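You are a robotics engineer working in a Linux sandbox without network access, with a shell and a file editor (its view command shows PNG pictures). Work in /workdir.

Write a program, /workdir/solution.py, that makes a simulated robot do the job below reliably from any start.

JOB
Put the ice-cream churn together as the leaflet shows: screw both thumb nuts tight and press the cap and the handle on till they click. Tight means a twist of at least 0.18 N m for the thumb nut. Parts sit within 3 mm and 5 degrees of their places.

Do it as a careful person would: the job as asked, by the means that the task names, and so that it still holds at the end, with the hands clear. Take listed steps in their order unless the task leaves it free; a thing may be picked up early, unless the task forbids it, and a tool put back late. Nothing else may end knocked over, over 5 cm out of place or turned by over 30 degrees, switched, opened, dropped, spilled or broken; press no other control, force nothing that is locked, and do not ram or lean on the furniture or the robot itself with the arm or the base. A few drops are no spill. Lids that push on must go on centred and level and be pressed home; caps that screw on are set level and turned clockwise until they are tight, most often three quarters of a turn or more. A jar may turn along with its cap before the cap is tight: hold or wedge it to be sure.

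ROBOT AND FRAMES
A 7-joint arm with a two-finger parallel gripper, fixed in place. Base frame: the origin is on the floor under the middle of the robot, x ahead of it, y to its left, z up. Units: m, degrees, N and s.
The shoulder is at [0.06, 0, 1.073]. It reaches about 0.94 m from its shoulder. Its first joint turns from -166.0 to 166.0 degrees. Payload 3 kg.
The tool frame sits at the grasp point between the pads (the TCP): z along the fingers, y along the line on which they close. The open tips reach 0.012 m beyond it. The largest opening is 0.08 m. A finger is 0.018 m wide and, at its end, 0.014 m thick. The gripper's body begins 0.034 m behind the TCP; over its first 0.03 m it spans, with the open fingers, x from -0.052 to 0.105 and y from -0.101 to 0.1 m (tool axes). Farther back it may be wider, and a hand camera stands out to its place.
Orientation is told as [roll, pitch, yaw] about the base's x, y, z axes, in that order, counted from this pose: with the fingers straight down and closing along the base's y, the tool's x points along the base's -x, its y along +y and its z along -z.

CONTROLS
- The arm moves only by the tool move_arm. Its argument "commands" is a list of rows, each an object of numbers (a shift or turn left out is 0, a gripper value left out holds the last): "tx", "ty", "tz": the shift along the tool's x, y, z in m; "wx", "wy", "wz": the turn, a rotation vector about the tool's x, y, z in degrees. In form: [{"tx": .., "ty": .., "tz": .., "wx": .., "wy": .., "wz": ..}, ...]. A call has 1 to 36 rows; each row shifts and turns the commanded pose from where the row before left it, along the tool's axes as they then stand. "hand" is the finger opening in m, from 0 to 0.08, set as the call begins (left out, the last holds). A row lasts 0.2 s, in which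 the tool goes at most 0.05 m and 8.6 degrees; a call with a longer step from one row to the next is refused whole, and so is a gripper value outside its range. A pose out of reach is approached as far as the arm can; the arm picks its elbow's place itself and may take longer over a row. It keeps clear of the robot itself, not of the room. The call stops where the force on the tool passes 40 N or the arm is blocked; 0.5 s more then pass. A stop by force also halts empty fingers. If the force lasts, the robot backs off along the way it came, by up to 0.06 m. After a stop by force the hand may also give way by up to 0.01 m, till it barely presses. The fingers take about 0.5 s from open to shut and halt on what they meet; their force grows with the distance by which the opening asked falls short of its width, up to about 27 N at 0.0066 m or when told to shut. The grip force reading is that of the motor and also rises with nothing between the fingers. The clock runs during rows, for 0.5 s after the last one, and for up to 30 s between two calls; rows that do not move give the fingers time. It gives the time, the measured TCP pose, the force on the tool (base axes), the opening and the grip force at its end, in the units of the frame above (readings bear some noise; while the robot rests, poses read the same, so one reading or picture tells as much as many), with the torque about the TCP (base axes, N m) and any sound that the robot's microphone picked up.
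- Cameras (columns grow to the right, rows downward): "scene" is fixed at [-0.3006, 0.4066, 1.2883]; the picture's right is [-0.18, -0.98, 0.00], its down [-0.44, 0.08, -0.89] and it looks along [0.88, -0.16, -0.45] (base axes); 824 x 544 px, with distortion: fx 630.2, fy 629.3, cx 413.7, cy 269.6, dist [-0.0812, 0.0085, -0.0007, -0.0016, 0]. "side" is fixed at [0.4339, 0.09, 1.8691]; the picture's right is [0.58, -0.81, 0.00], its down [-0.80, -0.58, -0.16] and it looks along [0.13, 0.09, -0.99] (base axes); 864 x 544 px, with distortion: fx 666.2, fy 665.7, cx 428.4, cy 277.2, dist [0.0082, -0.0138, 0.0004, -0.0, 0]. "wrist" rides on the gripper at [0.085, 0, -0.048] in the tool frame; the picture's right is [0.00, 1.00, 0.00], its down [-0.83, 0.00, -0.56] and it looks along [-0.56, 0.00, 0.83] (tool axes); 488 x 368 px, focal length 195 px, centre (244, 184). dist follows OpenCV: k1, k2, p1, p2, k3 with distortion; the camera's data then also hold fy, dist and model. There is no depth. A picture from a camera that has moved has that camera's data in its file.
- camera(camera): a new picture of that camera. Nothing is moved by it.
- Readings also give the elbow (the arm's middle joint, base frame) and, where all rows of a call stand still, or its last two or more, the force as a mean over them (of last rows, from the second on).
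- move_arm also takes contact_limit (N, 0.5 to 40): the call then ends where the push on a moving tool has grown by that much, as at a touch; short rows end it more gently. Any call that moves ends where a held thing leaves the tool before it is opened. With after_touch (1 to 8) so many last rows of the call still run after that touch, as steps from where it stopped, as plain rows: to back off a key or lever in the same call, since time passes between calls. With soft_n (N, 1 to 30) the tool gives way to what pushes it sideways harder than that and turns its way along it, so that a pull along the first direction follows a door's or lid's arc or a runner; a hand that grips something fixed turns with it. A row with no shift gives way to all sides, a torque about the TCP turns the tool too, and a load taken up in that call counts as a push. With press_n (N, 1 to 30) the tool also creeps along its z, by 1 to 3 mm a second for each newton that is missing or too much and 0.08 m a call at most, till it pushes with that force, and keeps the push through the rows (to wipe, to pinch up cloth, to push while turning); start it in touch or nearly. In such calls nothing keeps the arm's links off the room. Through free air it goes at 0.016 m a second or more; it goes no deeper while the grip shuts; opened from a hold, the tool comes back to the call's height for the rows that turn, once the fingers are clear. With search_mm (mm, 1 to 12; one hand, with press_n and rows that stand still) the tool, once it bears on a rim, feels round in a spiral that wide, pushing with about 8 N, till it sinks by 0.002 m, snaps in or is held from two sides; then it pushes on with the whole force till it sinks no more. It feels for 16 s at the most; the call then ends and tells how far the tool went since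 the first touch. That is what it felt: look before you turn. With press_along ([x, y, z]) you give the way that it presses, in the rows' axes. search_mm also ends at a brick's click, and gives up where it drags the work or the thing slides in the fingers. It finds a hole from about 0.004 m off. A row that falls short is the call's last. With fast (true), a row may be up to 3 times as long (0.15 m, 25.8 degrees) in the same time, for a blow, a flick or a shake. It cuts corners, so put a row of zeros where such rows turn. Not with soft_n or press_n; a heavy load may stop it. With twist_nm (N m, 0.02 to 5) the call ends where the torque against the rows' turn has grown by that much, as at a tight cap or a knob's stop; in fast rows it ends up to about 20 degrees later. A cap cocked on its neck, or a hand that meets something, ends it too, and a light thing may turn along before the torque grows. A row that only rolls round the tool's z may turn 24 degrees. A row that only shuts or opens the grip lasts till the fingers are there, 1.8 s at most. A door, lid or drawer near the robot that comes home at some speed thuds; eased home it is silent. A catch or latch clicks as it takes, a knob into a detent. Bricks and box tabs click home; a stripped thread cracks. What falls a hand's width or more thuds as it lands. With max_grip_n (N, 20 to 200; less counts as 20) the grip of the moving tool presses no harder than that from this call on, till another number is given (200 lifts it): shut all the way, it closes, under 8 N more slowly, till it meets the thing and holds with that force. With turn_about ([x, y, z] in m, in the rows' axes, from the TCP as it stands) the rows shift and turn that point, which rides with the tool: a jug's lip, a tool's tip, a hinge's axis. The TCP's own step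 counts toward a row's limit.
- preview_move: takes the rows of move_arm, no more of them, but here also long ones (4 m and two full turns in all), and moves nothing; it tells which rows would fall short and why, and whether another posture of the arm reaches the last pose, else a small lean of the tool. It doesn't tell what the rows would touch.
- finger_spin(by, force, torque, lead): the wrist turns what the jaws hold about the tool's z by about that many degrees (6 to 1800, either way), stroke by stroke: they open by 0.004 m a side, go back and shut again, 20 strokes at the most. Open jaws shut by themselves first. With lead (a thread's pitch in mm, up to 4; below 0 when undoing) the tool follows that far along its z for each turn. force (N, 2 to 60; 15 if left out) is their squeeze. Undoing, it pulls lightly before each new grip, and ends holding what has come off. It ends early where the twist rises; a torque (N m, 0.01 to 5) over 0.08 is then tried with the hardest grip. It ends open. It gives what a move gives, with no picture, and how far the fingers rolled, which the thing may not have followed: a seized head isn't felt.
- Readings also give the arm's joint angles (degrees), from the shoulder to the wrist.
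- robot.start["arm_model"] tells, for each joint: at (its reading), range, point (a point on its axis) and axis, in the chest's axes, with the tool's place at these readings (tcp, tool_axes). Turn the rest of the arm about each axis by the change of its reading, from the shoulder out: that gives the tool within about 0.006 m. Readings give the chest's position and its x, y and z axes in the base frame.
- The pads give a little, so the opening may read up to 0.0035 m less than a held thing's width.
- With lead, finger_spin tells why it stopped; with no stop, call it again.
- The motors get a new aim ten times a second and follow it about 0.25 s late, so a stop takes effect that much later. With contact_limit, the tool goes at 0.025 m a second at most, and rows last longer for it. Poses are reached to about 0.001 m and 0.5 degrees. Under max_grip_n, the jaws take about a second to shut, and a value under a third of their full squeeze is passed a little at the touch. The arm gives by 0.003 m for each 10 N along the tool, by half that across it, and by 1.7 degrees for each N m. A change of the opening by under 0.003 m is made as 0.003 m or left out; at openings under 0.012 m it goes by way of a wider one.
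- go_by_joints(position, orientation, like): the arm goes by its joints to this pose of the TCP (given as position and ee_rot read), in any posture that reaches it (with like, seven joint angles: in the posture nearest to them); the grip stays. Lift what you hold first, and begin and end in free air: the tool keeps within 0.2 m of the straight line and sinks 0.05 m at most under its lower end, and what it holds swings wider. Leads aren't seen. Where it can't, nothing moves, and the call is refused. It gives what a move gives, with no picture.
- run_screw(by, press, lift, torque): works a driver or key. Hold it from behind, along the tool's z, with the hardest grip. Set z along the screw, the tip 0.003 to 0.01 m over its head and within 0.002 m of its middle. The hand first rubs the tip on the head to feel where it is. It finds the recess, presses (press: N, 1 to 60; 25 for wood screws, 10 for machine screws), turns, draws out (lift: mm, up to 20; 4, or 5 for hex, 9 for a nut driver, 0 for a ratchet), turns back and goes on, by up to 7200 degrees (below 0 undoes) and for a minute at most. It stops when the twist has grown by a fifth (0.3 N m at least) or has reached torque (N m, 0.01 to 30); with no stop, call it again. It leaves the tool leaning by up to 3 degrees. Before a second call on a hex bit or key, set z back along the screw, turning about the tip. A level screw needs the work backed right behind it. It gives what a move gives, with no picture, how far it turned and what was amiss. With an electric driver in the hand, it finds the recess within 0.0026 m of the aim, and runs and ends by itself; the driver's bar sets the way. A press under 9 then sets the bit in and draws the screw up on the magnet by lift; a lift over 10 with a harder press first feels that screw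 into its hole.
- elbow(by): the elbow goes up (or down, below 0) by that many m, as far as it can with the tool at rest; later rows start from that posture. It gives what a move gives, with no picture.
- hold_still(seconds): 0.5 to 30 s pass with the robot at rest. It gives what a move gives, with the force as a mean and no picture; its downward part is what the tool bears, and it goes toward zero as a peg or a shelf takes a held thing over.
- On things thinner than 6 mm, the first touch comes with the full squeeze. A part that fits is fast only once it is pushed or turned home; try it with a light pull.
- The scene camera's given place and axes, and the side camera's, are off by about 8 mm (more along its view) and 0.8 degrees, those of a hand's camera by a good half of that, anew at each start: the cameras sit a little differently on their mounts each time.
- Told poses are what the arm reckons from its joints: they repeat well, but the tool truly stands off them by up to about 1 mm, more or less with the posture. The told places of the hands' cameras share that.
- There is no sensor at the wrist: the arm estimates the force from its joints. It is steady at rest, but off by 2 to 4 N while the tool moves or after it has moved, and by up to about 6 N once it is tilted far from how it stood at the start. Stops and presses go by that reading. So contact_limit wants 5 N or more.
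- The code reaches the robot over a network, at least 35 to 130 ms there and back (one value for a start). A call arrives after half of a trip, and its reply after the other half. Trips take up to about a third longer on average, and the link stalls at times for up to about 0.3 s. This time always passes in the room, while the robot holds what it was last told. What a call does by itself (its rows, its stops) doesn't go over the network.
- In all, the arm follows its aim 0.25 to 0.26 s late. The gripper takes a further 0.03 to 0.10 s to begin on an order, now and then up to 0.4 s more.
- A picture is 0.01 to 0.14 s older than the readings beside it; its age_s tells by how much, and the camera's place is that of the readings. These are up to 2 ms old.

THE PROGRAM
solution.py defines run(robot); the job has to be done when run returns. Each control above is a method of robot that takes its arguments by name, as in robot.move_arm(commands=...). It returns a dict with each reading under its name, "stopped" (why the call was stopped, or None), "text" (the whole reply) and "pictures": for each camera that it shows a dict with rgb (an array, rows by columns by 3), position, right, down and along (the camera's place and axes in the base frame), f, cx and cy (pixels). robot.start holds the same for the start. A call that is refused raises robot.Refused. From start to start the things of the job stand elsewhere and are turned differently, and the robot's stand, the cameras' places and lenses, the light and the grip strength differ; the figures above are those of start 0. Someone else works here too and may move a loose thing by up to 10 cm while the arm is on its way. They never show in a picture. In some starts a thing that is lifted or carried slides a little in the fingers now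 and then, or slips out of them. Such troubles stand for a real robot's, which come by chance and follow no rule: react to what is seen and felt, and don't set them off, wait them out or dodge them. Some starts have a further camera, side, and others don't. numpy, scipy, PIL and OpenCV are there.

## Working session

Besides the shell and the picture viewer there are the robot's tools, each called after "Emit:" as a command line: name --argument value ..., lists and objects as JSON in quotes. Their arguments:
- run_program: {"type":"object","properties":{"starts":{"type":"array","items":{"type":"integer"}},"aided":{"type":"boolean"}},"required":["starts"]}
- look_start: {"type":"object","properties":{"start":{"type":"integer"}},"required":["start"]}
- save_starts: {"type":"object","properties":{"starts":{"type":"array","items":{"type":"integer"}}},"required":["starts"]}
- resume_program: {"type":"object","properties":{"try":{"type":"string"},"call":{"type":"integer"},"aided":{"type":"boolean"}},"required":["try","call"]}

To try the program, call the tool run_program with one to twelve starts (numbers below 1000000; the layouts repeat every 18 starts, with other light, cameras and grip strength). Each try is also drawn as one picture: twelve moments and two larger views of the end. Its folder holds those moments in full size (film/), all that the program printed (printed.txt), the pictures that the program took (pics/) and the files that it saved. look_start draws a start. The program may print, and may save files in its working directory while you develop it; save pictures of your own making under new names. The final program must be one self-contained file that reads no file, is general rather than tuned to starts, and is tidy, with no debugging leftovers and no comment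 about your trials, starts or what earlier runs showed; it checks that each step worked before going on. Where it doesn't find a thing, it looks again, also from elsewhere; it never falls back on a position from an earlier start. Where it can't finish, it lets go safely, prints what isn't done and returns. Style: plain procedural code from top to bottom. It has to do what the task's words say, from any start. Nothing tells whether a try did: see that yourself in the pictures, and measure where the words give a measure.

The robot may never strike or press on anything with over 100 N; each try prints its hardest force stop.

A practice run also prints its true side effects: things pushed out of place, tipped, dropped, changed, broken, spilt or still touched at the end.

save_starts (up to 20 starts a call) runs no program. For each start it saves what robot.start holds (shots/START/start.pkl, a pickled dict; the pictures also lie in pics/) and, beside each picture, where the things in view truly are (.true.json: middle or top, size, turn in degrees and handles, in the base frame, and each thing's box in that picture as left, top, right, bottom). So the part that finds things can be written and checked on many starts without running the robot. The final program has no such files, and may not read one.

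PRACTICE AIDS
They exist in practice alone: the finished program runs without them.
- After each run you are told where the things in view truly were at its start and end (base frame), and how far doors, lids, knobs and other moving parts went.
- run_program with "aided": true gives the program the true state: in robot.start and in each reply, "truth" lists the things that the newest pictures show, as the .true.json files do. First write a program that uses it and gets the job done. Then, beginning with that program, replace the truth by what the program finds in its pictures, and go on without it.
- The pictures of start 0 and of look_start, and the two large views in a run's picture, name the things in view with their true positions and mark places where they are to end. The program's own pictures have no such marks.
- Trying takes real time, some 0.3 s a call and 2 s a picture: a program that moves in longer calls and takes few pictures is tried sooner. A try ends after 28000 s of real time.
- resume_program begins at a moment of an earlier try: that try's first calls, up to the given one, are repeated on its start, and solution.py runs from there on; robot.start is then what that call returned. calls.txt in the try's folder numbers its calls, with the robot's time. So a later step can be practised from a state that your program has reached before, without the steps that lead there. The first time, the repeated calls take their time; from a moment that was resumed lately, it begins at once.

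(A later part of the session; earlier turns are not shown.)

```bash
cd /workdir; cat src/g_find.py
```

```text
# ---------------------------------------------------------------- searching the bench

CELL = 3 * MM
MISSED = {}

# kind: log of red/green, blue/green and brightness against the room's, and how much each varies
COLOURS = {
    "tub": ((0.3, -0.3, -0.4), (0.08, 0.12, 0.5)),
    "can": ((-0.02, 0.03, -0.4), (0.08, 0.1, 0.7)),
    "dasher": ((-0.02, 0.02, 0), (0.1, 0.12, 0.7)),
    "lid": ((0.02, -0.12, 0.3), (0.05, 0.06, 0.3)),
    "bridge": ((-0.57, -0.26, -0.3), (0.18, 0.13, 0.6)),
    "nut": ((0.23, -0.85, -0.3), (0.12, 0.3, 0.5)),
    "bush": ((-0.02, 0.03, 0.5), (0.06, 0.07, 0.3)),
    "crank": ((1.0, -0.09, -1.0), (0.3, 0.13, 0.7)),
    "cap": ((0.18, -1.3, 0.2), (0.1, 0.35, 0.4)),
    "handle": ((0.19, -0.32, 0), (0.07, 0.12, 0.35)),
    "wide board": ((-0.1, 0.1, -0.3), (0.06, 0.06, 0.4)),
    "narrow board": ((-0.1, 0.1, -0.3), (0.06, 0.06, 0.4)),
}

# kind: the tilts that it may rest at, and the step and the range of the headings tried, in degrees
STANCES = {
    "tub": ((0,), 4, 90), "bench": ((0,), 1, 24), "leaflet": ((-36,), 3, 45),
    "wide board": ((0,), 3, 45), "narrow board": ((0,), 3, 45),
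    "can": ((0, 90), 30, 180), "lid": ((0, 12, 160, 180), 90, 180),
    "dasher": ((0, 89, -89), 10, 90), "bridge": ((0, 90), 6, 90),
    "crank": ((0, 35, -35, 90, -90, 180), 15, 180), "handle": ((0, 65, 86, 105, 180), 30, 180),
    "nut": ((0, 25, 50, 90, 130, 155, 180), 45, 180),
    "bush": ((0, 30, 60, 90, 120, 150, 180), 45, 180),
    "cap": ((0, 30, 60, 90, 120, 150, 180), 45, 180),
}
FLAT_ON_TABLE = ("tub", "leaflet", "bench", *BOARDS)


def likeness(kind, tint):
    """From 0 to 1, how well the tints go with the kind's colour."""
    usual, spread = np.float32(COLOURS.get(kind, ((0, 0, 0), (np.inf,) * 3)))
    return np.exp(-0.5 * (((tint - ROOM["tint"] - usual) / spread) ** 2 @ np.ones(3, np.float32)))


def edge_pixels(view, mask):
    """Pixels on edges, the direction of the edge and its clearness."""
    smooth = cv2.GaussianBlur(view["lab"], (0, 0), 0.7)
    slope = (cv2.Sobel(smooth, cv2.CV_32F, 1, 0) + 1j * cv2.Sobel(smooth, cv2.CV_32F, 0, 1)) / 8
    slope = np.sqrt((slope ** 2).sum(2))
    edges = cv2.Canny(np.int16(slope.real * 50), np.int16(slope.imag * 50), 70, 110, L2gradient=True)
    rows, columns = np.nonzero((edges > 0) & mask)
    slope = slope[rows, columns]
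    return np.c_[columns, rows], unit(np.c_[-slope.imag, slope.real]), abs(slope) / (abs(slope) + 3)


def covered(view, names):
    """The pixels within the outlines of the named things."""
    mask = np.zeros(view["free"].shape, np.uint8)
    for name in names:
        points = cloud_of(name)
        points = points[(points - view["T"][:3, 3]) @ view["T"][:3, 2] > 0.02]
        if len(points):
            outline = cv2.convexHull(np.int32(project(view, points)))
            cv2.fillConvexPoly(mask, outline, 1)
            cv2.polylines(mask, [outline], True, 1, 7 if name == "leaflet" else 1)
    return mask > 0


def open_pixels(view, sought):
    """The pixels that look down on the bench and show none of the things found so far."""
    size = view["free"].shape
    pixels = np.argwhere(np.ones((size[0] // 4, size[1] // 4)))[:, ::-1] * 4
    steep = np.uint8(rays(view, pixels)[:, 2] < -0.45).reshape(size[0] // 4, -1)
    taken = covered(view, set(WORLD) - {sought, *BOARDS, *HELD})
    return (cv2.resize(steep, size[::-1]) > 0) & view["free"] & ~taken


def chart(views, frame, half_size, sought):
    """Maps of what the views show at a height over the table: edges, and a kind's colour."""
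    corner = frame @ pose(p=[-half_size[0], -half_size[1], 0])
    size = tuple(int(2 * half / CELL) for half in half_size)
    masks = [open_pixels(view, sought) for view in views]
    edges = [edge_pixels(view, mask) for view, mask in zip(views, masks)]
    likes = [likeness(kind_of(sought), view["tints"]) * mask for view, mask in zip(views, masks)]

    def cell_to_pixel(view, height):
        lens = np.array([[view["f"], 0, view["centre"][0]], [0, view["f"], view["centre"][1]], [0, 0, 1]])
        T = inv(view["T"]) @ shifted(corner, height * UP)
        return lens @ T[:3, [0, 1, 3]] * [CELL, CELL, 1]

    def laid_flat(images, height):
        return sum(cv2.warpPerspective(np.float32(image), cell_to_pixel(view, height), size,
                                       flags=cv2.INTER_LINEAR | cv2.WARP_INVERSE_MAP)
                   for view, image in zip(views, images))

    @cache
    def edge_map(height):
        """Level edges as two parts of their doubled direction, and upright edges."""
        level, upright = np.zeros(size[::-1], complex), np.zeros(size[::-1])
        for view, (pixels, along, clear) in zip(views, edges):
            to_cell = inv(cell_to_pixel(view, height)).T
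            ends = [np.c_[p, np.ones(len(p))] @ to_cell for p in (pixels, pixels + along)]
            a, b = (end[:, :2] / end[:, 2:] for end in ends)
            ok = (a >= 0).all(1) & (a < np.array(size) - 1).all(1)
            cells, way = tuple(np.int32(a[ok] + 0.5).T[::-1]), (b - a)[ok] @ [1, 1j]
            outward = unit(a[ok] - apply(inv(corner), view["T"][:3, 3])[:2] / CELL) @ [1, 1j]
            np.add.at(level, cells, clear[ok] * way ** 2 / abs(way))
            np.add.at(upright, cells, clear[ok] * ((way / outward) ** 2 / abs(way)).real)
        field = 3 * cv2.GaussianBlur(np.dstack([level.real, level.imag, upright]), (0, 0), 1.2)
        return cv2.split(np.float32(field / (laid_flat(masks, height)[..., None] + [0.5, 0.5, 6])))

    @cache
    def colour_map(height):
        return laid_flat(likes, height) / (laid_flat(masks, height) + 0.5)

    return dict(corner=corner, edge_map=edge_map, colour_map=colour_map, views=views)


def resting(kind, R, spot=(0, 0, 0)):
    """The pose of a part turned by R that rests with its middle over the spot."""
    part = SHAPES[kind]
    return pose(R, spot - (R @ part["middle"]) * [1, 1, 0] - UP * (part["cloud"] @ R[2]).min())


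def add_shifted(total, image, shift, weight):
    """total[cell] += weight * image[cell + shift]"""
    dx, dy = np.int32(np.round(shift[:2] / CELL))
    rows, columns = total.shape
    if abs(dx) < columns and abs(dy) < rows:
        total[max(0, -dy):rows - max(0, dy), max(0, -dx):columns - max(0, dx)] += (
            np.float32(weight) * image[max(0, dy):rows - max(0, -dy), max(0, dx):columns - max(0, -dx)])


def match_map(maps, kind, T, lift):
    """For each cell, how well the part would fit there when turned as T."""
    if kind == "dasher" and T[2, 2] > 0.9:
        return np.mean([maps["edge_map"](step * 0.008)[2] for step in range(6, 23, 2)], 0)
    part, eye = SHAPES[kind], apply(T, SHAPES[kind]["middle"]) + [0.01, 0.02, 1]
    points, directions = contour(part["solids"], apply(inv(T), eye), part["size"] / 14)
    points, ways = apply(T, points), directions @ T[:3, :3].T
    ok = (abs(ways[:, 2]) < 0.9) & ~hidden(kind, T, points, eye)
    total = np.zeros_like(maps["edge_map"](0)[0])
    for point, way in zip(points[ok], unit(ways[ok, :2]) @ [1, 1j]):
        real, imaginary, _ = maps["edge_map"](round((point[2] + lift) / 0.008) * 0.008)
        add_shifted(total, real, point, (way ** 2).real / ok.sum())
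        add_shifted(total, imaginary, point, (way ** 2).imag / ok.sum())
    if kind not in COLOURS:
        return total
    top = apply(T, surface(part["solids"], part["size"] / 9))
    top = top[~hidden(kind, T, top, eye) & (top[:, 2] > 0.9 * np.median(top[:, 2]))]
    top = top[::len(top) // 30 + 1]
    colour = np.zeros_like(total)
    for point in top:
        add_shifted(colour, maps["colour_map"](round(np.median(top[:, 2]) + lift, 2)), point, 1 / len(top))
    return np.maximum(total + 0.1, 0) * colour


def candidates(maps, kind, turns, count, allowed):
    """The likeliest poses of the kind among the given turns of it, at the allowed spots."""
    size = maps["edge_map"](0)[0].shape
    cells = np.argwhere(np.ones(size))[:, ::-1] * CELL
    spots = apply(maps["corner"], np.c_[cells, np.zeros(len(cells))])
    lifts = (floor_under(spots) - ROOM["table"]).reshape(size).round(3) * (kind not in FLAT_ON_TABLE)
    poses = [resting(kind, R) for R in turns]
    matches = np.array([sum(match_map(maps, kind, T, lift) * (lifts == lift) for lift in np.unique(lifts))
                        for T in poses])
    best, found = matches.max(0) * allowed(spots).reshape(size), []
    while len(found) < count and best.max() > 0:
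        row, column = np.unravel_index(best.argmax(), size)
        T = poses[matches[:, row, column].argmax()]
        found.append(maps["corner"] @ shifted(T, [column * CELL, row * CELL, lifts[row, column]]))
        cv2.circle(best, (int(column), int(row)), 7, -1, -1)
    return found


def stances(kind):
    """Turns that cover the ways in which a thing of this kind may stand, lean or lie."""
    tilts, step, limit = STANCES[kind]
    yaws = ROOM["right"] + np.arange(-limit, limit, step)
    if not SHAPES[kind]["round"]:
        return [about(UP, yaw) @ about(X, tilt) for tilt in tilts for yaw in yaws]
    return [about(UP, yaw) @ about(Y, tilt) for tilt in tilts for yaw in (yaws if tilt % 180 else [0])]


def shown(view, kind, T, others):
    """The points of the part's surface that the view shows, and their share of its near side."""
    cloud, eye = SHAPES[kind]["cloud"], view["T"][:3, 3]
    points = apply(T, cloud[::len(cloud) // 150 + 1])
    points = points[~hidden(kind, T, points, eye)]
    ok = in_sight(view, project(view, points))
    for other, where in others:
        ok[ok] = ~hidden(other, where, points[ok], eye)
    return points[ok], ok.sum() / max(len(ok), 1)


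def best_views(views, kind, T, others, count=5):
    """The views that show the part best."""
    middle = apply(T, SHAPES[kind]["middle"])
    worth = [shown(view, kind, T, others)[1] / norm(view["T"][:3, 3] - middle) for view in views]
    return [views[i] for i in np.argsort(worth)[::-1][:count] if worth[i] > 0.3 * max(worth)]


def tints_at(view, points):
    pixels = project(view, points)
    columns, rows = np.int32(pixels[in_sight(view, pixels)] + 0.5).T
    return view["tints"][rows, columns]


def height_over_floor(kind, T):
    cloud = apply(T, SHAPES[kind]["cloud"][::3])
    return (cloud[:, 2] - floor_under(cloud, 4 * MM)).min()


def plausibility(kind, T, views, others):
    """From 0 to 1: it has its colour, its bore is dark, it rests on the floor and is in nothing."""
    likes, bright_bores = [0.0], []
    for view in views:
        tints = tints_at(view, shown(view, kind, T, others)[0])
        likes += list(likeness(kind, tints))
        mouth = tints_at(view, T[None, :3, 3])
        if kind in ("cap", "handle") and len(tints) and len(mouth):
            if angle(view["T"][:3, 3] - T[:3, 3], -T[:3, 2]) < 70:
                bright_bores.append(mouth[0, 2] > np.median(tints[:, 2]) - 0.1)
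    cloud = apply(T, SHAPES[kind]["cloud"][::3])
    sunk = (floor_under(cloud, -4 * MM) - cloud[:, 2]).max() * (kind not in FLAT_ON_TABLE)
    overlap = sum(inside(SHAPES[other]["solids"], apply(inv(where), cloud)).mean()
                  for other, where in others)
    return (np.mean(likes) ** 0.3 * (0.75 if bright_bores and all(bright_bores) else 1)
            * np.interp(sunk / MM, [1.5, 8], [1, 0.5]) * np.interp(overlap, [0.03, 0.2], [1, 0.5])
            * np.interp(height_over_floor(kind, T) / MM, [2, 4], [1, 0.85]))


def best_fit(kind, guesses, views, others, freedom=ANY_WAY):
    """Fit from every guess, going on with the better ones only: (pose, score) of the best."""
    for spans, kept in (((5,), 12), ((4, 2.5), 4), ((2.5, 1.5, 1.5, 1.5), 1)):
        fits = [fit(kind, T, views, spans, freedom, others) for T in guesses]
        fits = [(T, float(score * plausibility(kind, T, views, others))) for T, score in fits]
        fits = sorted(fits, key=lambda f: -f[1])[:kept]
        guesses = [T for T, _ in fits]
    return fits[0]


def post_score(T, views):
    """How green the views are where a tub at T has its posts."""
    spots = apply(T, lattice([-STUD_X, 0, 0.08], [STUD_X, 0, 0.14], 0.01))
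    spots = spots[norm((spots - T[:3, 3])[:, :2], axis=1) > 0.097]
    return sum(likeness("bridge", tints_at(view, spots)).sum() for view in views)


def guesses_at(kind, T, views):
    """The poses that a thing seen roughly at T may have."""
    if kind == "tub":
        T = fit(kind, T, views, (14, 10, 6, 4), SLIDING)[0]
    middle = SHAPES[kind]["middle"]
    spot = apply(T, middle)
    if kind not in FLAT_ON_TABLE and height_over_floor(kind, T) > 0.02:
        turns = stances(kind)
        if not SHAPES[kind]["round"]:
            axis = UP if kind == "dasher" else X
            turns = [T[:3, :3] @ about(axis, roll) for roll in range(0, 360, 30)]
        return [pose(R, spot - R @ middle) for R in turns]
    spot[2] = ROOM["table"] if kind in FLAT_ON_TABLE else floor_under(spot[None])[0]
    guesses = [resting(kind, R, spot) for R in stances(kind)]
    if kind == "tub":
        return sorted(guesses, key=lambda guess: post_score(guess, views))[-6:]
    if SHAPES[kind]["round"] or kind == "dasher":
        return guesses
    return [guess for guess in guesses
            if abs(wrap(heading(guess[:3, 0]) - heading(T[:3, 0]), 180)) < 1.1 * STANCES[kind][1]]


def may_lie_at(name, spots):
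    """Which of the spots are on the bench and not taken by something else."""
    ok = np.ones(len(spots), bool)
    if "bench" in ROOM:
        ok = (abs(apply(inv(ROOM["bench"]), spots)[:, :2]) < SHAPES["bench"]["high"][:2] + 0.01).all(1)
    for other in set(WORLD) - {name, *HELD}:
        if name in BOARDS or other not in BOARDS and name != "bench":
            outline = cv2.convexHull(np.int32(cloud_of(other)[:, :2] / MM))[:, 0] * MM
            sides = np.roll(outline, -1, 0) - outline
            inward = np.c_[-sides[:, 1], sides[:, 0]]
            close = norm((spots - middle_of(other))[:, :2], axis=1) < SHAPES[kind_of(other)]["size"]
            ok[close] &= (spots[close, :2] @ inward.T < (outline * inward).sum(1)).any(1)
    return ok


def unvisited(name, spots):
    """Which of the spots lie away from those where the part was sought closely in vain."""
    return cdist(spots, [(0, 0, 0), *MISSED.get(name, [])]).min(1) > 0.025


def recognise(name, T, views):
    """The (pose, score) of the named thing, seen roughly at T, whichever way it lies."""
    kind, others = kind_of(name), neighbours(name, T)
    views = best_views(views, kind, T, others)
    if not views:
        return T, 0.0
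    freedom = SLIDING if kind in FLAT_ON_TABLE else ANY_WAY
    guesses = guesses_at(kind, T, views) + [T] * (kind != "tub")
    T, score = best_fit(kind, guesses, views, others, freedom)
    if SHAPES[kind]["round"] and (kind != "can" or abs(T[2, 2]) < 0.7):
        ends = np.linspace(0.6, 1.5, 7) * SHAPES[kind]["high"][2]
        flipped = [T @ pose(about(X, 180), end * UP) for end in ends]
        T, score = max((T, score), best_fit(kind, flipped, views, others), key=lambda f: f[1])
    if kind == "bridge":
        fits = [fit(kind, T @ pose(p=shift * MM * X), views, (4, 2.5, 1.5), ANY_WAY, others, T[:3, 0])
                for shift in range(-56, 57, 8)]
        T, score = best_fit(kind, [max(fits, key=lambda f: f[1])[0]], views, others)
    return T, score


def search(name, views, centre, reach, count=5):
    """Look for the named thing in the views, round the centre; gives the best (pose, score)."""
    kind = kind_of(name)
    span = reach + SHAPES[kind]["size"] / 2
    maps = chart(views, pose(p=[*centre[:2], ROOM["table"]]), (span, span), name)
    turns = [R for R in stances(kind) if not 0.1 < abs(R[2, 2]) < 0.99 or kind == "leaflet"]

    def allowed(spots):
        close = norm((spots - centre)[:, :2], axis=1) < reach
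        return close & may_lie_at(name, spots) & unvisited(name, spots + 0.015 * UP)

    groups = [turns[:1], [R for R in turns if R[2, 2] < 0.9]] if kind == "dasher" else [turns]
    finds = [recognise(name, T, views)
             for group in groups for T in candidates(maps, kind, group, count, allowed)]
    if not finds:
        return None, 0.0
    return recognise(name, max(finds, key=lambda find: find[1])[0], views)


def clues(view, name):
    """Two maps of the view: the named part's colour, and the nearness of unexplained edges."""
    things = neighbours(name, WORLD["tub"])
    mask = view["free"] & (covered(view, ["tub"]) | ~covered(view, ["leaflet"]))
    unexplained = np.uint8(mask)
    for kind, T in things + [(board, WORLD[board]) for board in BOARDS]:
        points, directions = seen_edges(kind, T, view, things)
        half = directions * SHAPES[kind]["size"] / 100
        lines = project(view, apply(T, np.stack([points - half, points + half], 1)))
        cv2.polylines(unexplained, np.int32(lines + 0.5), False, 0, 2)
    plain = np.ones_like(unexplained)
    plain[tuple(edge_pixels(view, unexplained > 0)[0].T[::-1])] = 0
    nearness = np.exp(-cv2.distanceTransform(plain, cv2.DIST_L2, 3) / 2)
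    colour = np.sqrt(likeness(kind_of(name), view["tints"])) * mask
    spread = SHAPES[kind_of(name)]["size"] * view["f"] / norm(view["T"][:3, 3] - top_of("tub"))
    return colour * (1 - cv2.blur(colour, (int(2 * spread) + 1,) * 2)), nearness


def search_on_churn(name, views):
    """Look for a part that lies on the churn or leans on it; random poses climb uphill."""
    kind, dice = kind_of(name), np.random.default_rng(len(MISSED.get(name, [])))
    part, maps = SHAPES[kind], [clues(view, name) for view in views]
    creases = contour(part["solids"], X, part["size"] / 40)[0]
    samples = [dice.choice(points, 30) - part["middle"] for points in (part["cloud"], creases)]
    churn = np.vstack([cloud_of(other) for other in ("tub", *FITTED)])
    tree, touch = cKDTree(churn), 0.004 + part["size"] / 12

    def rate(turns, spots):
        clouds = [np.float32(p @ turns.transpose(0, 2, 1) + spots[:, None]) for p in samples]
        colour, edges = (np.mean([sample(images[k], project(view, clouds[k]), cv2.BORDER_CONSTANT)
                                  for view, images in zip(views, maps)], (0, 2)) for k in (0, 1))
        gaps = tree.query(clouds[0], distance_upper_bound=touch)[0]
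        free = (gaps > 3 * MM) & (clouds[0][..., 2] > ROOM["table"])
        return colour * edges * free.mean(1) ** 2 * (gaps.min(1) < touch)

    turns = Rotation.from_quat(dice.normal(size=(30000, 4))).as_matrix()
    spots = dice.choice(churn, len(turns)) - np.einsum("nij,nj->ni", turns, dice.choice(samples[0], len(turns)))
    best = np.argsort(rate(turns, spots))[-200:]
    turns, spots = turns[best], spots[best]
    for step in np.geomspace(0.01, 0.002, 12):
        jumps = dice.normal(size=(len(spots), 20, 6)) * step * np.linspace(0, 1.5, 20)[:, None]
        spins = Rotation.from_rotvec(jumps[..., 3:].reshape(-1, 3) * 4 / part["size"]).as_matrix()
        turns, spots = spins @ turns.repeat(20, 0), (spots[:, None] + jumps[..., :3]).reshape(-1, 3)
        worth = rate(turns, spots)
        best = worth.reshape(-1, 20).argmax(1) + np.arange(0, len(worth), 20)
        turns, spots, worth = turns[best], spots[best], worth[best]
    finds, worth = [], worth * unvisited(name, spots)
    while len(finds) < 6 and worth.max() > 0:
        R, spot = turns[worth.argmax()], spots[worth.argmax()]
        log("  aloft", float(worth.max()), name=name, T=pose(R, spot - R @ part["middle"]))  #D
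        finds.append(recognise(name, pose(R, spot - R @ part["middle"]), views))
        log("     ->", finds[-1][1], name=name, T=finds[-1][0])  #D
        worth[norm(spots - spot, axis=1) < 0.015] = 0
    return max(finds, key=lambda find: find[1], default=(None, 0.0))
```

```bash
cd /workdir; cat src/h_plan.py src/i_look.py
```

```text
# ---------------------------------------------------------------- choosing how to hold a part

# kind: the steepest slant of the fingers to its axis for fitting it, in degrees
STEEPEST = {"can": 40, "dasher": 60, "lid": 60, "bridge": 40, "nut": 50, "bush": 45, "crank": 45,
            "cap": 75, "handle": 75}

# kind: spots to take it by, as x, y, z, the width there (mm) and the axis that the fingers close on
GRIPS = {
    "can": [(0, 46.7, 104, 3, "y")],
    "dasher": [(0, 0, 169.5, 7.8, "y"), (0, 0, 169.5, 7.8, "x")],
    "lid": [(0, 0, 22, 31.8, "y")],
    "bridge": [(x, 0, 7, 37.6, "y") for x in (-20, 20, -35, 35, -50, 50)],
    "nut": [(0, 0, 10.7, 27.6, "y")],
    "bush": [(0, 0, 16, 28, "y")],
    "crank": [(0, 0, 11, 23.6, "y")],
    "cap": [(0, 0, 8, 19.2, "y")],
    "handle": [(0, 0, 35, 26, "y")],
}

# kind: further spots, which only serve to put it down elsewhere
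SPARE_GRIPS = {
    "dasher": [(0, 0, z, 11.8, axis) for z in (110, 140) for axis in "xy"]
              + [(x, 0, 55, 76, "z") for x in (-38, 38)],
    "lid": [(0, 50.7, 3, 3.4, "y"), (42, 0, 10, 4, "z")],
    "bridge": [(x, 0, 6, 37.6, "y") for x in (-20, 20, -75, 75)]
              + [(x, y, 6, 12, "z") for x in (-25, 25, -70, 70) for y in (-12, 12)],
    "crank": [(x, 0, 5, 15.6, "y") for x in (30, 55)] + [(61, 0, 22, 8.6, axis) for axis in "xy"],
    "nut": [(0, 0, 8, 16, "z")],
    "bush": [(0, 0, 10.5, 21, "z")],
}
SKEWS = {"crank": (-24, -12, 12, 24), "bridge": (-40, -30, -15, 15, 30, 40)}
SKEW_AXES = {"crank": X, "bridge": UP}
CLOSING = {"x": about(UP, 90), "y": np.eye(3), "z": about(X, 90)}
APPROACH = 0.05
CLEAR = 0.03
LEAST_GAP = 1.2 * MM
DEAD_ENDS = {}


def levelled(T):
    """A round part's pose, spun so that its y axis is level."""
    y = np.cross(UP, T[:3, 2]) if angle(T[:3, 2], UP) % 180 > 0.01 else Y
    return pose(np.c_[np.cross(unit(y), T[:3, 2]), unit(y), T[:3, 2]], T[:3, 3])


def spun(T, degrees):
    return T @ pose(about(UP, degrees))


def grip_options(name, spots, steepest=180, step=15, skews=(0,)):
    """(cost, form of the grip, tool pose to take the part, tool pose in its frame), cheapest first.

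    Round parts are tried from a side every step degrees.
    A grip with a skew meets the part's faces at an angle and turns the part as it shuts.
    """
    kind, options = kind_of(name), []
    sides, rolls = [WORLD[name]], (0, 180)
    if SHAPES[kind]["round"]:
        sides = [spun(levelled(WORLD[name]), spin) for spin in range(0, 360, step)]
    slants, tree = range(-steepest, steepest + 1, 5), cKDTree(obstacles(name))

    @cache
    def sweeps_clear(spot, skew):
        at = np.array(spot[:3]) * MM
        turns = [pose(about(SKEW_AXES[kind], k * skew), at) @ pose(p=-at) for k in (0.3, 0.6, 1)]
        return all(tree.query(cloud_of(name, WORLD[name] @ T))[0].min() > 3 * MM for T in turns)

    for T, spot, roll, skew, slant in product(sides, spots, rolls, skews, slants):
        if roll and SHAPES[kind]["round"] and spot[:2] == (0, 0):
            continue
        if skew and not sweeps_clear(spot, skew):
            continue
        axes = CLOSING[spot[4]] @ hand_axes(roll, slant)
        twist = about(SKEW_AXES.get(kind, UP), skew)
        R = T[:3, :3] @ twist @ axes
        sideways, lean = abs(angle(R[:, 1], UP) - 90), angle(R[:, 2], -UP)
        if sideways > 25 or lean > 56:
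            continue
        at = np.array(spot[:3]) * MM
        lever = norm((T[:3, :3] @ (at - SHAPES[kind]["middle"]))[:2]) / MM
        for dx, dz in lattice([-6, 0], [6, 9], 3):
            cost = (angle(axes[:, 2], -UP) / 15 + (lean / 40) ** 2 + sideways / 15 + lever / 40
                    + (dx ** 2 + (dz - 3) ** 2) / 40 + abs(skew) / 8)
            hold = pose(axes) @ pose(p=[-dx * MM, 0, -dz * MM])
            form = spot, roll, slant, dx, dz
            options.append((cost, form, T @ pose(twist, at) @ hold, shifted(hold, at)))
    return sorted(options, key=lambda option: option[0])


def opening_cost(tool, width, points, with_part):
    """The widest opening with which the hand gets in and out at the tool pose: (cost, opening)."""
    if hand_gap(tool, width, points, FINGER_BOXES) < LEAST_GAP:
        return None
    way = between(tool, back(tool, APPROACH), 0.015)
    for cost, play in ((0, 16), (0.4, 10), (1.5, 6), (1.5, 28), (1.5, 42)):
        opening = min(width + play * MM, 0.08)
        gap = hand_gap(tool, opening, points)
        if gap > LEAST_GAP and all(hand_gap(T, opening, with_part) > LEAST_GAP for T in way):
            return cost + max(0, 3 - gap / MM) / 3, opening
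    return None


def effort_rater(points):
    """A function that gives the arm's strain at a tool pose; like poses share one answer."""
    efforts = {}

    def effort(tool):
        key = (*tool[:3, :2].round(2).flat, *(tool[:3, 3] / 0.02).round())
        if key not in efforts:
            efforts[key] = fits_arm(tool, points)
        return np.inf if efforts[key] is None else efforts[key]

    return effort


def hold_rater(name, where, rise):
    """A function that rates a tool pose for taking or leaving the part there: (cost, opening)."""
    effort, points = effort_rater(obstacles(name)), near(obstacles(name), where[:3, 3], 0.33)
    with_part = np.vstack([points, cloud_of(name, where)])

    def rate(tool, width):
        room, top = opening_cost(tool, width, points, with_part), shifted(tool, rise * UP)
        if not room or angle(tool[:3, 2], -UP) > 80 or effort(tool) == np.inf:
            return np.inf, None
        if any(hand_gap(T, width, points) < LEAST_GAP for T in between(tool, top, 0.02)):
            return np.inf, None
        tight = max(0, 1 - hand_gap(tool, room[1], points, FINGER_BOXES) / 0.01)
        return room[0] + 2 * tight + max(map(effort, (tool, top, back(tool, APPROACH)))), room[1]

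    return rate


def plan_move(name, options, lift, choices, rise):
    """How to take the part and leave it at a pose of the first of the choices that allows it.

    It is lifted straight up by lift, and lowered from rise over the goal. Gives None if none does.
    """
    rate_taking, plan, least = hold_rater(name, WORLD[name], lift), None, np.inf
    taking = cache(lambda index, width: rate_taking(options[index][2], width))
    for goals in choices:
        rate_leaving, leaving, patience = hold_rater(name, goals[0], rise), {}, 60
        for index, (cost, form, take, grip) in enumerate(options):
            if cost + 0.3 >= least or patience == 0:
                break
            if form in leaving and cost + min(rating[0] for rating in leaving[form]) >= least:
                continue
            width = form[0][3] * MM
            take_cost, opening = taking(index, width)
            patience -= plan is not None
            if cost + take_cost >= least:
                continue
            if form not in leaving:
                leaving[form] = [rate_leaving(goal @ grip, width) for goal in goals]
            for goal, (leave_cost, release) in zip(goals, leaving[form]):
                rolling = abs(roll_for(goal @ grip) - roll_for(take)) / 360
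                if cost + take_cost + leave_cost + rolling < least:
                    least = cost + take_cost + leave_cost + rolling
                    plan = dict(take=take, opening=opening, width=width, grip=inv(grip), lift=lift,
                                goal=goal, rise=rise, release=release)
                    plan["cost"] = least  #D
        if plan:
            break
    return plan


def free_spot(name):
    """A spot with room all round it, off the boards' edges and within easy reach."""
    inner = SHAPES["bench"]["high"] - (0.06 + SHAPES[kind_of(name)]["size"] / 2) * (X + Y)
    spots = apply(ROOM["bench"], lattice(-inner, inner, 0.02))
    spots[:, 2] = floor_under(spots)
    room = cdist(spots, obstacles(name, *BOARDS)[::5]).min(1)
    edge = cdist(spots, np.vstack([cloud_of(board)[::3] for board in BOARDS])).min(1)
    reach = norm((spots - ARM["point"][0])[:, :2], axis=1)
    worth = np.minimum(room, 0.17) + 1.5 * np.minimum(edge, 0.06) - 0.3 * abs(reach - 0.53)
    return spots[np.argmax(worth - 0.1 * norm(spots - ROOM["middle"], axis=1))]


def dasher_stand():
    return WORLD["narrow board"] @ pose(p=SHAPES["narrow board"]["foot"])


def dead_end(name, T):
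    """Whether the part has lain like this before, and could not be fitted from there."""
    part = SHAPES[kind_of(name)]
    axes = [2] if part["round"] or abs(T[2, 2]) > 0.9 and name == "dasher" else [0, 2]
    return any(norm(apply(T - old, part["middle"])) < 0.02
               and all(angle(T[:3, k], old[:3, k]) < 25 for k in axes)
               for old in DEAD_ENDS.get(name, []))


def open_places(name):
    """Choices of poses in the open for the part: upright, or else on its side for a second turn."""
    kind, spot, points = kind_of(name), free_spot(name), obstacles(name)
    yaws, turns = range(0, 360, 45), [about(Y, tilt) for tilt in (0, 8, -8, 16, -16)]
    if kind == "dasher":
        turns = [about(X, tilt) for tilt in (89, -89)]
    elif kind == "bridge":
        turns = [about(X, tilt) for tilt in (0, 180, 65, -65)]
    elif kind == "lid":
        turns += [about(Y, tilt) for tilt in (40, -40, 70, -70)]
    elif kind == "crank":
        turns += [about(Y, -90), about(X, 90), about(X, -90), about(X, 180)]
    elif angle(WORLD[name][:3, 2], UP) > 45:
        turns += [about(Y, tilt) for tilt in (90, -90, 100, -100, 110, -110)]
    choices = [[resting(kind, about(UP, yaw) @ R, spot) for yaw in yaws] for R in turns]
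    choices = [[T for T in goals if part_gap(name, shifted(T, 4 * MM * UP), points) > 3 * MM]
               for goals in choices]
    if kind == "dasher":
        choices.insert(0, [spun(dasher_stand(), yaw) for yaw in yaws])
    choices = [[T for T in goals if not dead_end(name, T)] for goals in choices]
    return [goals for goals in choices if goals]


def plan_restanding(name, lift):
    """How to put the part down in the open, or None."""
    kind, choices = kind_of(name), open_places(name)
    spots, skews = GRIPS[kind] + SPARE_GRIPS.get(kind, []), SKEWS.get(kind, (0,))
    return (plan_move(name, grip_options(name, spots), lift, choices, CLEAR)
            or plan_move(name, grip_options(name, GRIPS[kind], 180, 5, skews), lift, choices, CLEAR))


def plan_setting_down(name):
    """(goal, rise, opening) for leaving the part in the open as it sits in the hand, or None."""
    for goals in open_places(name):
        rate = hold_rater(name, goals[0], CLEAR)
        ratings = [rate(goal @ inv(HELD[name]), NOW["width"]) for goal in goals]
        best = np.argmin([cost for cost, _ in ratings])
        if ratings[best][1]:
            return goals[best], CLEAR, ratings[best][1]
    return None


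def crowding(name, spots):
    """How hard the part would be to take at each spot, for things near it and an awkward reach."""
    gaps = [cdist(spots, cloud_of(other)[::3]).min(1) + 0.1 * (kind_of(other) in SMALL)
            for other in set(WORLD) - {name, *BOARDS}]
    gaps += [(spots - spot) @ outward for spot, outward in ROOM["walls"]]
    reach = norm((spots - ARM["point"][0])[:, :2], axis=1)
    return (np.maximum(0.15 - np.array(gaps), 0).sum(0)
            + 2 * np.maximum(abs(reach - 0.53) - 0.2, 0))


def top_spots(name):
    """Spots on the part that have nothing higher beside them."""
    cloud, spots = cloud_of(name), []
    highest = np.where(cdist(cloud[:, :2], cloud[:, :2]) < 0.012, cloud[:, 2], 0).max(1)
    tops = cloud[cloud[:, 2] > highest - 1.5 * MM]
    while len(tops):
        close = norm(tops - tops[0], axis=1) < 0.02
        spots.append(tops[close].mean(0))
        tops = tops[~close]
    return spots


def touches(spot):
    """(cost, opening, tool pose) of the ways to hold a fingertip just over the spot."""
    hands = (0, 0, 0), (0, 15, 10), (0, -15, -10), (0.08, 0, 46), (0.08, 0, -46)
    for (opening, roll, y), lean, yaw in product(hands, (0, 15, -15, 30, -30, 45), range(0, 360, 15)):
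        tip = pose(p=np.array([-9 * np.sign(lean), y, 12]) * MM)
        tool = pose(hand_axes(yaw, lean) @ about(X, roll), spot + 4 * MM * UP) @ inv(tip)
        yield (abs(lean) + 2 * abs(roll)) / 3000 + opening / 5, opening, tool


def plan_drag(name):
    """(opening, tool pose from, to) for dragging the part clear under a fingertip, or None."""
    cloud, middle, points = cloud_of(name), middle_of(name), obstacles(name)
    tree, steps = cKDTree(points), np.vstack([circle(r, 0, 36) for r in (0.03, 0.06, 0.09)])
    least, effort = min(tree.query(cloud)[0].min() - MM, 3 * MM), effort_rater(points)
    gains = crowding(name, middle[None]) - crowding(name, middle + steps)
    useful = (gains > 5 * MM) & may_lie_at(name, middle + steps + 0.04 * unit(steps))
    useful &= [tree.query(np.linspace(cloud, cloud + step, 12))[0].min() > least for step in steps]
    points, options = near(points, middle, 0.45), []
    with_part = np.vstack([points, cloud])

    def free(tool, opening):
        return hand_gap(shifted(tool, -5 * MM * UP), opening, points) > LEAST_GAP

    for spot in top_spots(name) if useful.any() else ():
        ahead, aside = unit(steps) @ (spot - middle), np.cross(spot - middle, unit(steps))[:, 2]
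        costs = 0.3 * (abs(aside) + np.maximum(-ahead, 0)) - gains
        for cost, opening, tool in touches(spot):
            coming = between(tool, back(tool, APPROACH), 0.025)
            if free(tool, opening) and all(hand_gap(T, opening, with_part) > 0.5 * MM for T in coming):
                options += [(cost + costs[i], opening, tool, steps[i]) for i in np.flatnonzero(useful)]
    for _, opening, start, step in sorted(options, key=lambda option: option[0]):
        end = shifted(start, step)
        if effort(start) + effort(end) < np.inf and all(free(T, opening) for T in between(end, start)):
            return opening, start, end
    return None


def upright_hand(point, width, name, yaws=range(0, 360, 15)):
    """The easiest pose with the fingers straight down at the point, on the named part."""
    points, options = obstacles(name), []
    for yaw in yaws:
        tool = pose(hand_axes(yaw), point)
        effort = fits_arm(tool, points)
        if effort is not None and hand_gap(tool, width, points) > LEAST_GAP:
            options.append((effort + abs(posture(tool)[6] - ARM["range"][6].mean()) / 100, yaw))
    if not options:
        raise Trouble("the hand can't get at the %s" % name)
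    return pose(hand_axes(min(options)[1]), point)


# ---------------------------------------------------------------- finding and measuring the things

HIGH = 1.15
LOOSE = ("can", "lid", "bridge", "crank", "handle", "cap", "nut 1", "nut 2", "bush")
FITTED = []
FOUND = 0.24
SURE = 0.4

# where the hand looks from, in the tub's frame: x, y, z, yaw from straight ahead and lean
BENCH_SPOTS = ((0.3, -0.12, 0.31, 0, 5), (0.24, -0.02, 0.31, -90, 5), (0, -0.12, 0.33, 0, 10),
               (-0.3, -0.12, 0.31, 0, 5), (-0.24, -0.02, 0.31, 90, 5))
TUB_SPOTS = ((-0.09, -0.06, 0.27, -55, -22), (0, -0.02, 0.29, -90, 0), (0.07, 0, 0.27, -60, 25),
             (0, -0.02, 0.29, -45, 0), (0, -0.02, 0.29, 0, 0), (0.09, -0.06, 0.27, 55, -22),
             (0, -0.02, 0.29, 45, 0), (-0.07, 0, 0.27, 60, 25), (0, -0.02, 0.29, 90, 0),
             (0, -0.02, 0.29, 160, 0))
SPARE_SPOTS = ((0.35, -0.05, 0.27, 60, 0), (0.2, -0.16, 0.27, -40, 0), (0.17, 0.02, 0.29, 30, 0),
               (-0.17, 0.02, 0.29, -30, 0), (-0.15, -0.16, 0.27, 40, 0), (-0.35, -0.05, 0.27, -60, 0))


def glance(robot, T):
    """A list with the view from a high pose; empty where the arm can't get there."""
    joints = posture(T)
    return [snap(robot)] if joints is not None and by_joints(robot, T, joints) else []


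def glances(robot, spots):
    """Views from the spots, which lie higher than anything near them."""
    tub, views = WORLD["tub"], []
    go(robot, shifted(NOW["tool"], UP * max(tub[2, 3] + 0.29 - NOW["tool"][2, 3], 0)))
    for x, y, z, yaw, lean in spots:
        axes = hand_axes(heading(tub[:3, 1]) + yaw, lean)
        views += glance(robot, pose(axes, apply(tub, [x, y, z])))
    return views


def usual_tint(views):
    return np.median([np.median(view["tints"][view["free"]], 0) for view in views], 0)


def spot_tub(robot):
    """Find the tub roughly, starting where the scene camera points."""
    scene, shoulder = robot.start["pictures"]["scene"], ARM["point"][0] * [1, 1, 0]
    eye, along = np.array(scene["position"]), np.array(scene["along"])
    aim = eye + along * (ROOM["table"] - eye[2]) / along[2]
    go(robot, shifted(NOW["tool"], UP * (HIGH - NOW["tool"][2, 3])))
    for aside in (0, 25, -25, 50, -50):
        yaw = bearing(aim) + aside
        ahead = about(UP, yaw) @ X
        views = glance(robot, pose(hand_axes(yaw), shoulder + 0.4 * ahead + HIGH * UP))
        if views:
            ROOM.update(right=yaw - 90, tint=usual_tint(views))
            T, score = search("tub", views, shoulder + 0.6 * ahead, 0.4, 3)
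            log("first look", score, T)  #D
            if score > 0.15:
                ROOM["right"] = bearing(T[:3, 3]) - 90
                return recognise("tub", T, views)[0]
    raise Trouble("the tub was not found")


def calibrate(robot):
    """Measure the camera's mount and the tub; gives the views of the whole bench."""
    for _ in range(3):
        WORLD["tub"] = spot_tub(robot)
        wide, close = glances(robot, BENCH_SPOTS), glances(robot, TUB_SPOTS)
        views = wide + close
        ROOM["tint"] = usual_tint(views)
        matches = mount_from_features(views, matched_features(views))
        views = [mounted(view) for view in views]
        T = fit("tub", recognise("tub", WORLD["tub"], close)[0], close, freedom=UPRIGHT)[0]
        T, score = fit("tub", mount_from_tub(close, T), close, (1.5,), UPRIGHT)
        log("calibrated", matches, score, T, MOUNT["error"][:3, 3], name="tub", T=T)  #D
        if matches > 100 and score > 0.3:
            WORLD["tub"] = T
            ROOM.update(table=T[2, 3], middle=T[:3, 3], right=heading(T[:3, 0]), sharpness=score)
            return [mounted(view) for view in views]
        del WORLD["tub"]
    raise Trouble("the tub could not be measured")


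def survey(robot):
    """Find the bench and everything on it."""
    views, spare = calibrate(robot), list(SPARE_SPOTS)

    def find(name, ahead, reach, count, least):
        centre = apply(WORLD["tub"], ahead * Y)
        T, score = search(name, views, centre, reach, count)
        if score < least and spare:
            views.extend(glances(robot, spare))
            spare.clear()
            T, score = search(name, views, centre, reach, count)
        if T is None:
            raise Trouble("the %s was not found" % name)
        log("survey", score, name=name, T=T)  #D
        return T

    ROOM["bench"] = bench = find("bench", 0, 0.25, 2, 0.05)
    half = SHAPES["bench"]["high"]
    ROOM["walls"] = [(apply(bench, half * side), -bench[:3, :3] @ side) for side in (X, Y)]
    WORLD["leaflet"] = find("leaflet", 0.3, 0.15, 2, 0.05)
    for name in BOARDS:
        WORLD[name] = find(name, 0, 0.45, 2, 0.1)
    T = dasher_stand()
    guesses = [spun(T, yaw) for yaw in range(-90, 90, 10)]
    WORLD["dasher"] = best_fit("dasher", guesses, best_views(views, "dasher", T, []), [], SLIDING)[0]
    for name in LOOSE:
        WORLD[name] = find(name, 0, 0.6, 3 if SHAPES[kind_of(name)]["size"] > 0.08 else 6, FOUND)


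def close_views(robot, name, count, views=()):
    """The given views and that many more of the named thing, each from a new side."""
    views = list(views)
    for _ in range(count):
        distance = 0.04 + 0.45 * SHAPES[kind_of(name)]["size"]
        views.append(look_at(robot, middle_of(name), distance, views, name))
    return views


def find_again(robot, name):
    """Search the whole bench, and the churn's top, for a part that is not where it was."""
    views = glances(robot, BENCH_SPOTS + TUB_SPOTS)
    follow_tub(robot, views[-len(TUB_SPOTS)::2])
    finds = [search(name, views, WORLD["tub"][:3, 3], 0.6, 6)]
    if finds[0][1] < SURE:
        finds.append(search_on_churn(name, views))
    if max(score for _, score in finds) < FOUND:
        finds.append(search(name, views + glances(robot, SPARE_SPOTS), WORLD["tub"][:3, 3], 0.6, 6))
    T, score = max(finds, key=lambda find: find[1])
    log("find again", score, [round(f[1], 2) for f in finds], name=name, T=T)  #D
    if score < 0.6 * FOUND:
        MISSED.pop(name, None)
        raise Trouble("the %s was not found" % name)
    return T


def move_churn(T):
    """Set the tub's pose, and move what is in it along."""
    change = T @ inv(WORLD["tub"])
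    for name in [name for name in WORLD if name not in HELD and in_churn(name)] + ["tub"]:
        WORLD[name] = change @ WORLD[name]


def in_churn(name):
    x, y, z = apply(inv(WORLD["tub"]), middle_of(name))
    return name != "tub" and np.hypot(x, y) < 0.115 and z > 0.04 and z - SHAPES[kind_of(name)]["middle"][2] > 0.012


def fit_tub(views, spans=(6, 4, 2.5, 1.5, 1.5)):
    others = [(kind_of(name), WORLD[name]) for name in WORLD if name not in HELD and in_churn(name)]
    others += [(kind_of(name), NOW["tool"] @ grip) for name, grip in HELD.items()]
    return fit("tub", WORLD["tub"], views, spans, SLIDING, others)


def follow_tub(robot, views):
    """Bring the tub's pose up to date; tells whether it still stood where the views looked."""
    T, score = fit_tub(views)
    log("tub", score, name="tub", T=T)  #D
    if score > 0.6 * ROOM["sharpness"]:
        move_churn(T)
        return True
    views = glances(robot, TUB_SPOTS[::2])
    rest = {name: WORLD.pop(name) for name in list(WORLD) if name not in HELD and in_churn(name)}
    T, score = search("tub", views, WORLD["tub"][:3, 3], 0.15, 2)
    WORLD.update(rest)
    log("tub again", score, name="tub", T=T)  #D
    if score < 0.1:
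        raise Trouble("the tub was not found again")
    move_churn(T)
    return False


def fit_in_churn(name, views):
    """The (pose, score) of a part that was put into the churn."""
    kind, T, freedom = kind_of(name), WORLD[name], ANY_WAY
    if kind == "dasher":
        arm = SHAPES[kind]["middle"]
        freedom = np.array([[*np.cross(axis, arm), *axis] for axis in np.eye(3)] + [[0, 0, 1, 0, 0, 0]])
    fits = [fit(kind, shifted(T, z * MM * UP), views, (4, 2.5, 1.5, 1.5), freedom, neighbours(name, T))
            for z in (0, 4, 8, -4, -8)]
    return max(fits, key=lambda f: f[1])


def locate(name, views):
    """The (pose, score) of the part in close views; a middling fit is checked by a search."""
    aloft = in_churn(name)
    seated = aloft and norm((WORLD[name] - seat_of(name))[:2, 3]) < 6 * MM
    T, score = fit_in_churn(name, views) if seated else recognise(name, WORLD[name], views)
    log("measured", score, name=name, T=T)  #D
    if score > (FOUND if seated and name == "dasher" else SURE):
        return T, score
    other = search_on_churn(name, views) if aloft else search(name, views, middle_of(name), 0.14)
    log("searched", other[1], name=name, T=other[0])  #D
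    return other if other[1] > max(score, FOUND) + 0.04 else (T, score)


def measure(robot, name):
    """Look closely at the named part, wherever it has got to, and set its pose."""
    for _ in range(5):
        if name not in WORLD:
            WORLD[name] = find_again(robot, name)
        aim = middle_of(name)
        views = close_views(robot, name, 3)
        if (name == "tub" or in_churn(name)) and not follow_tub(robot, views):
            continue
        if name == "tub":
            return
        WORLD[name], score = locate(name, views)
        if score < FOUND:
            MISSED.setdefault(name, []).append(aim)
            del WORLD[name]
        elif norm(middle_of(name) - aim) < 0.02:
            return
    raise Trouble("the %s could not be measured" % name)
```

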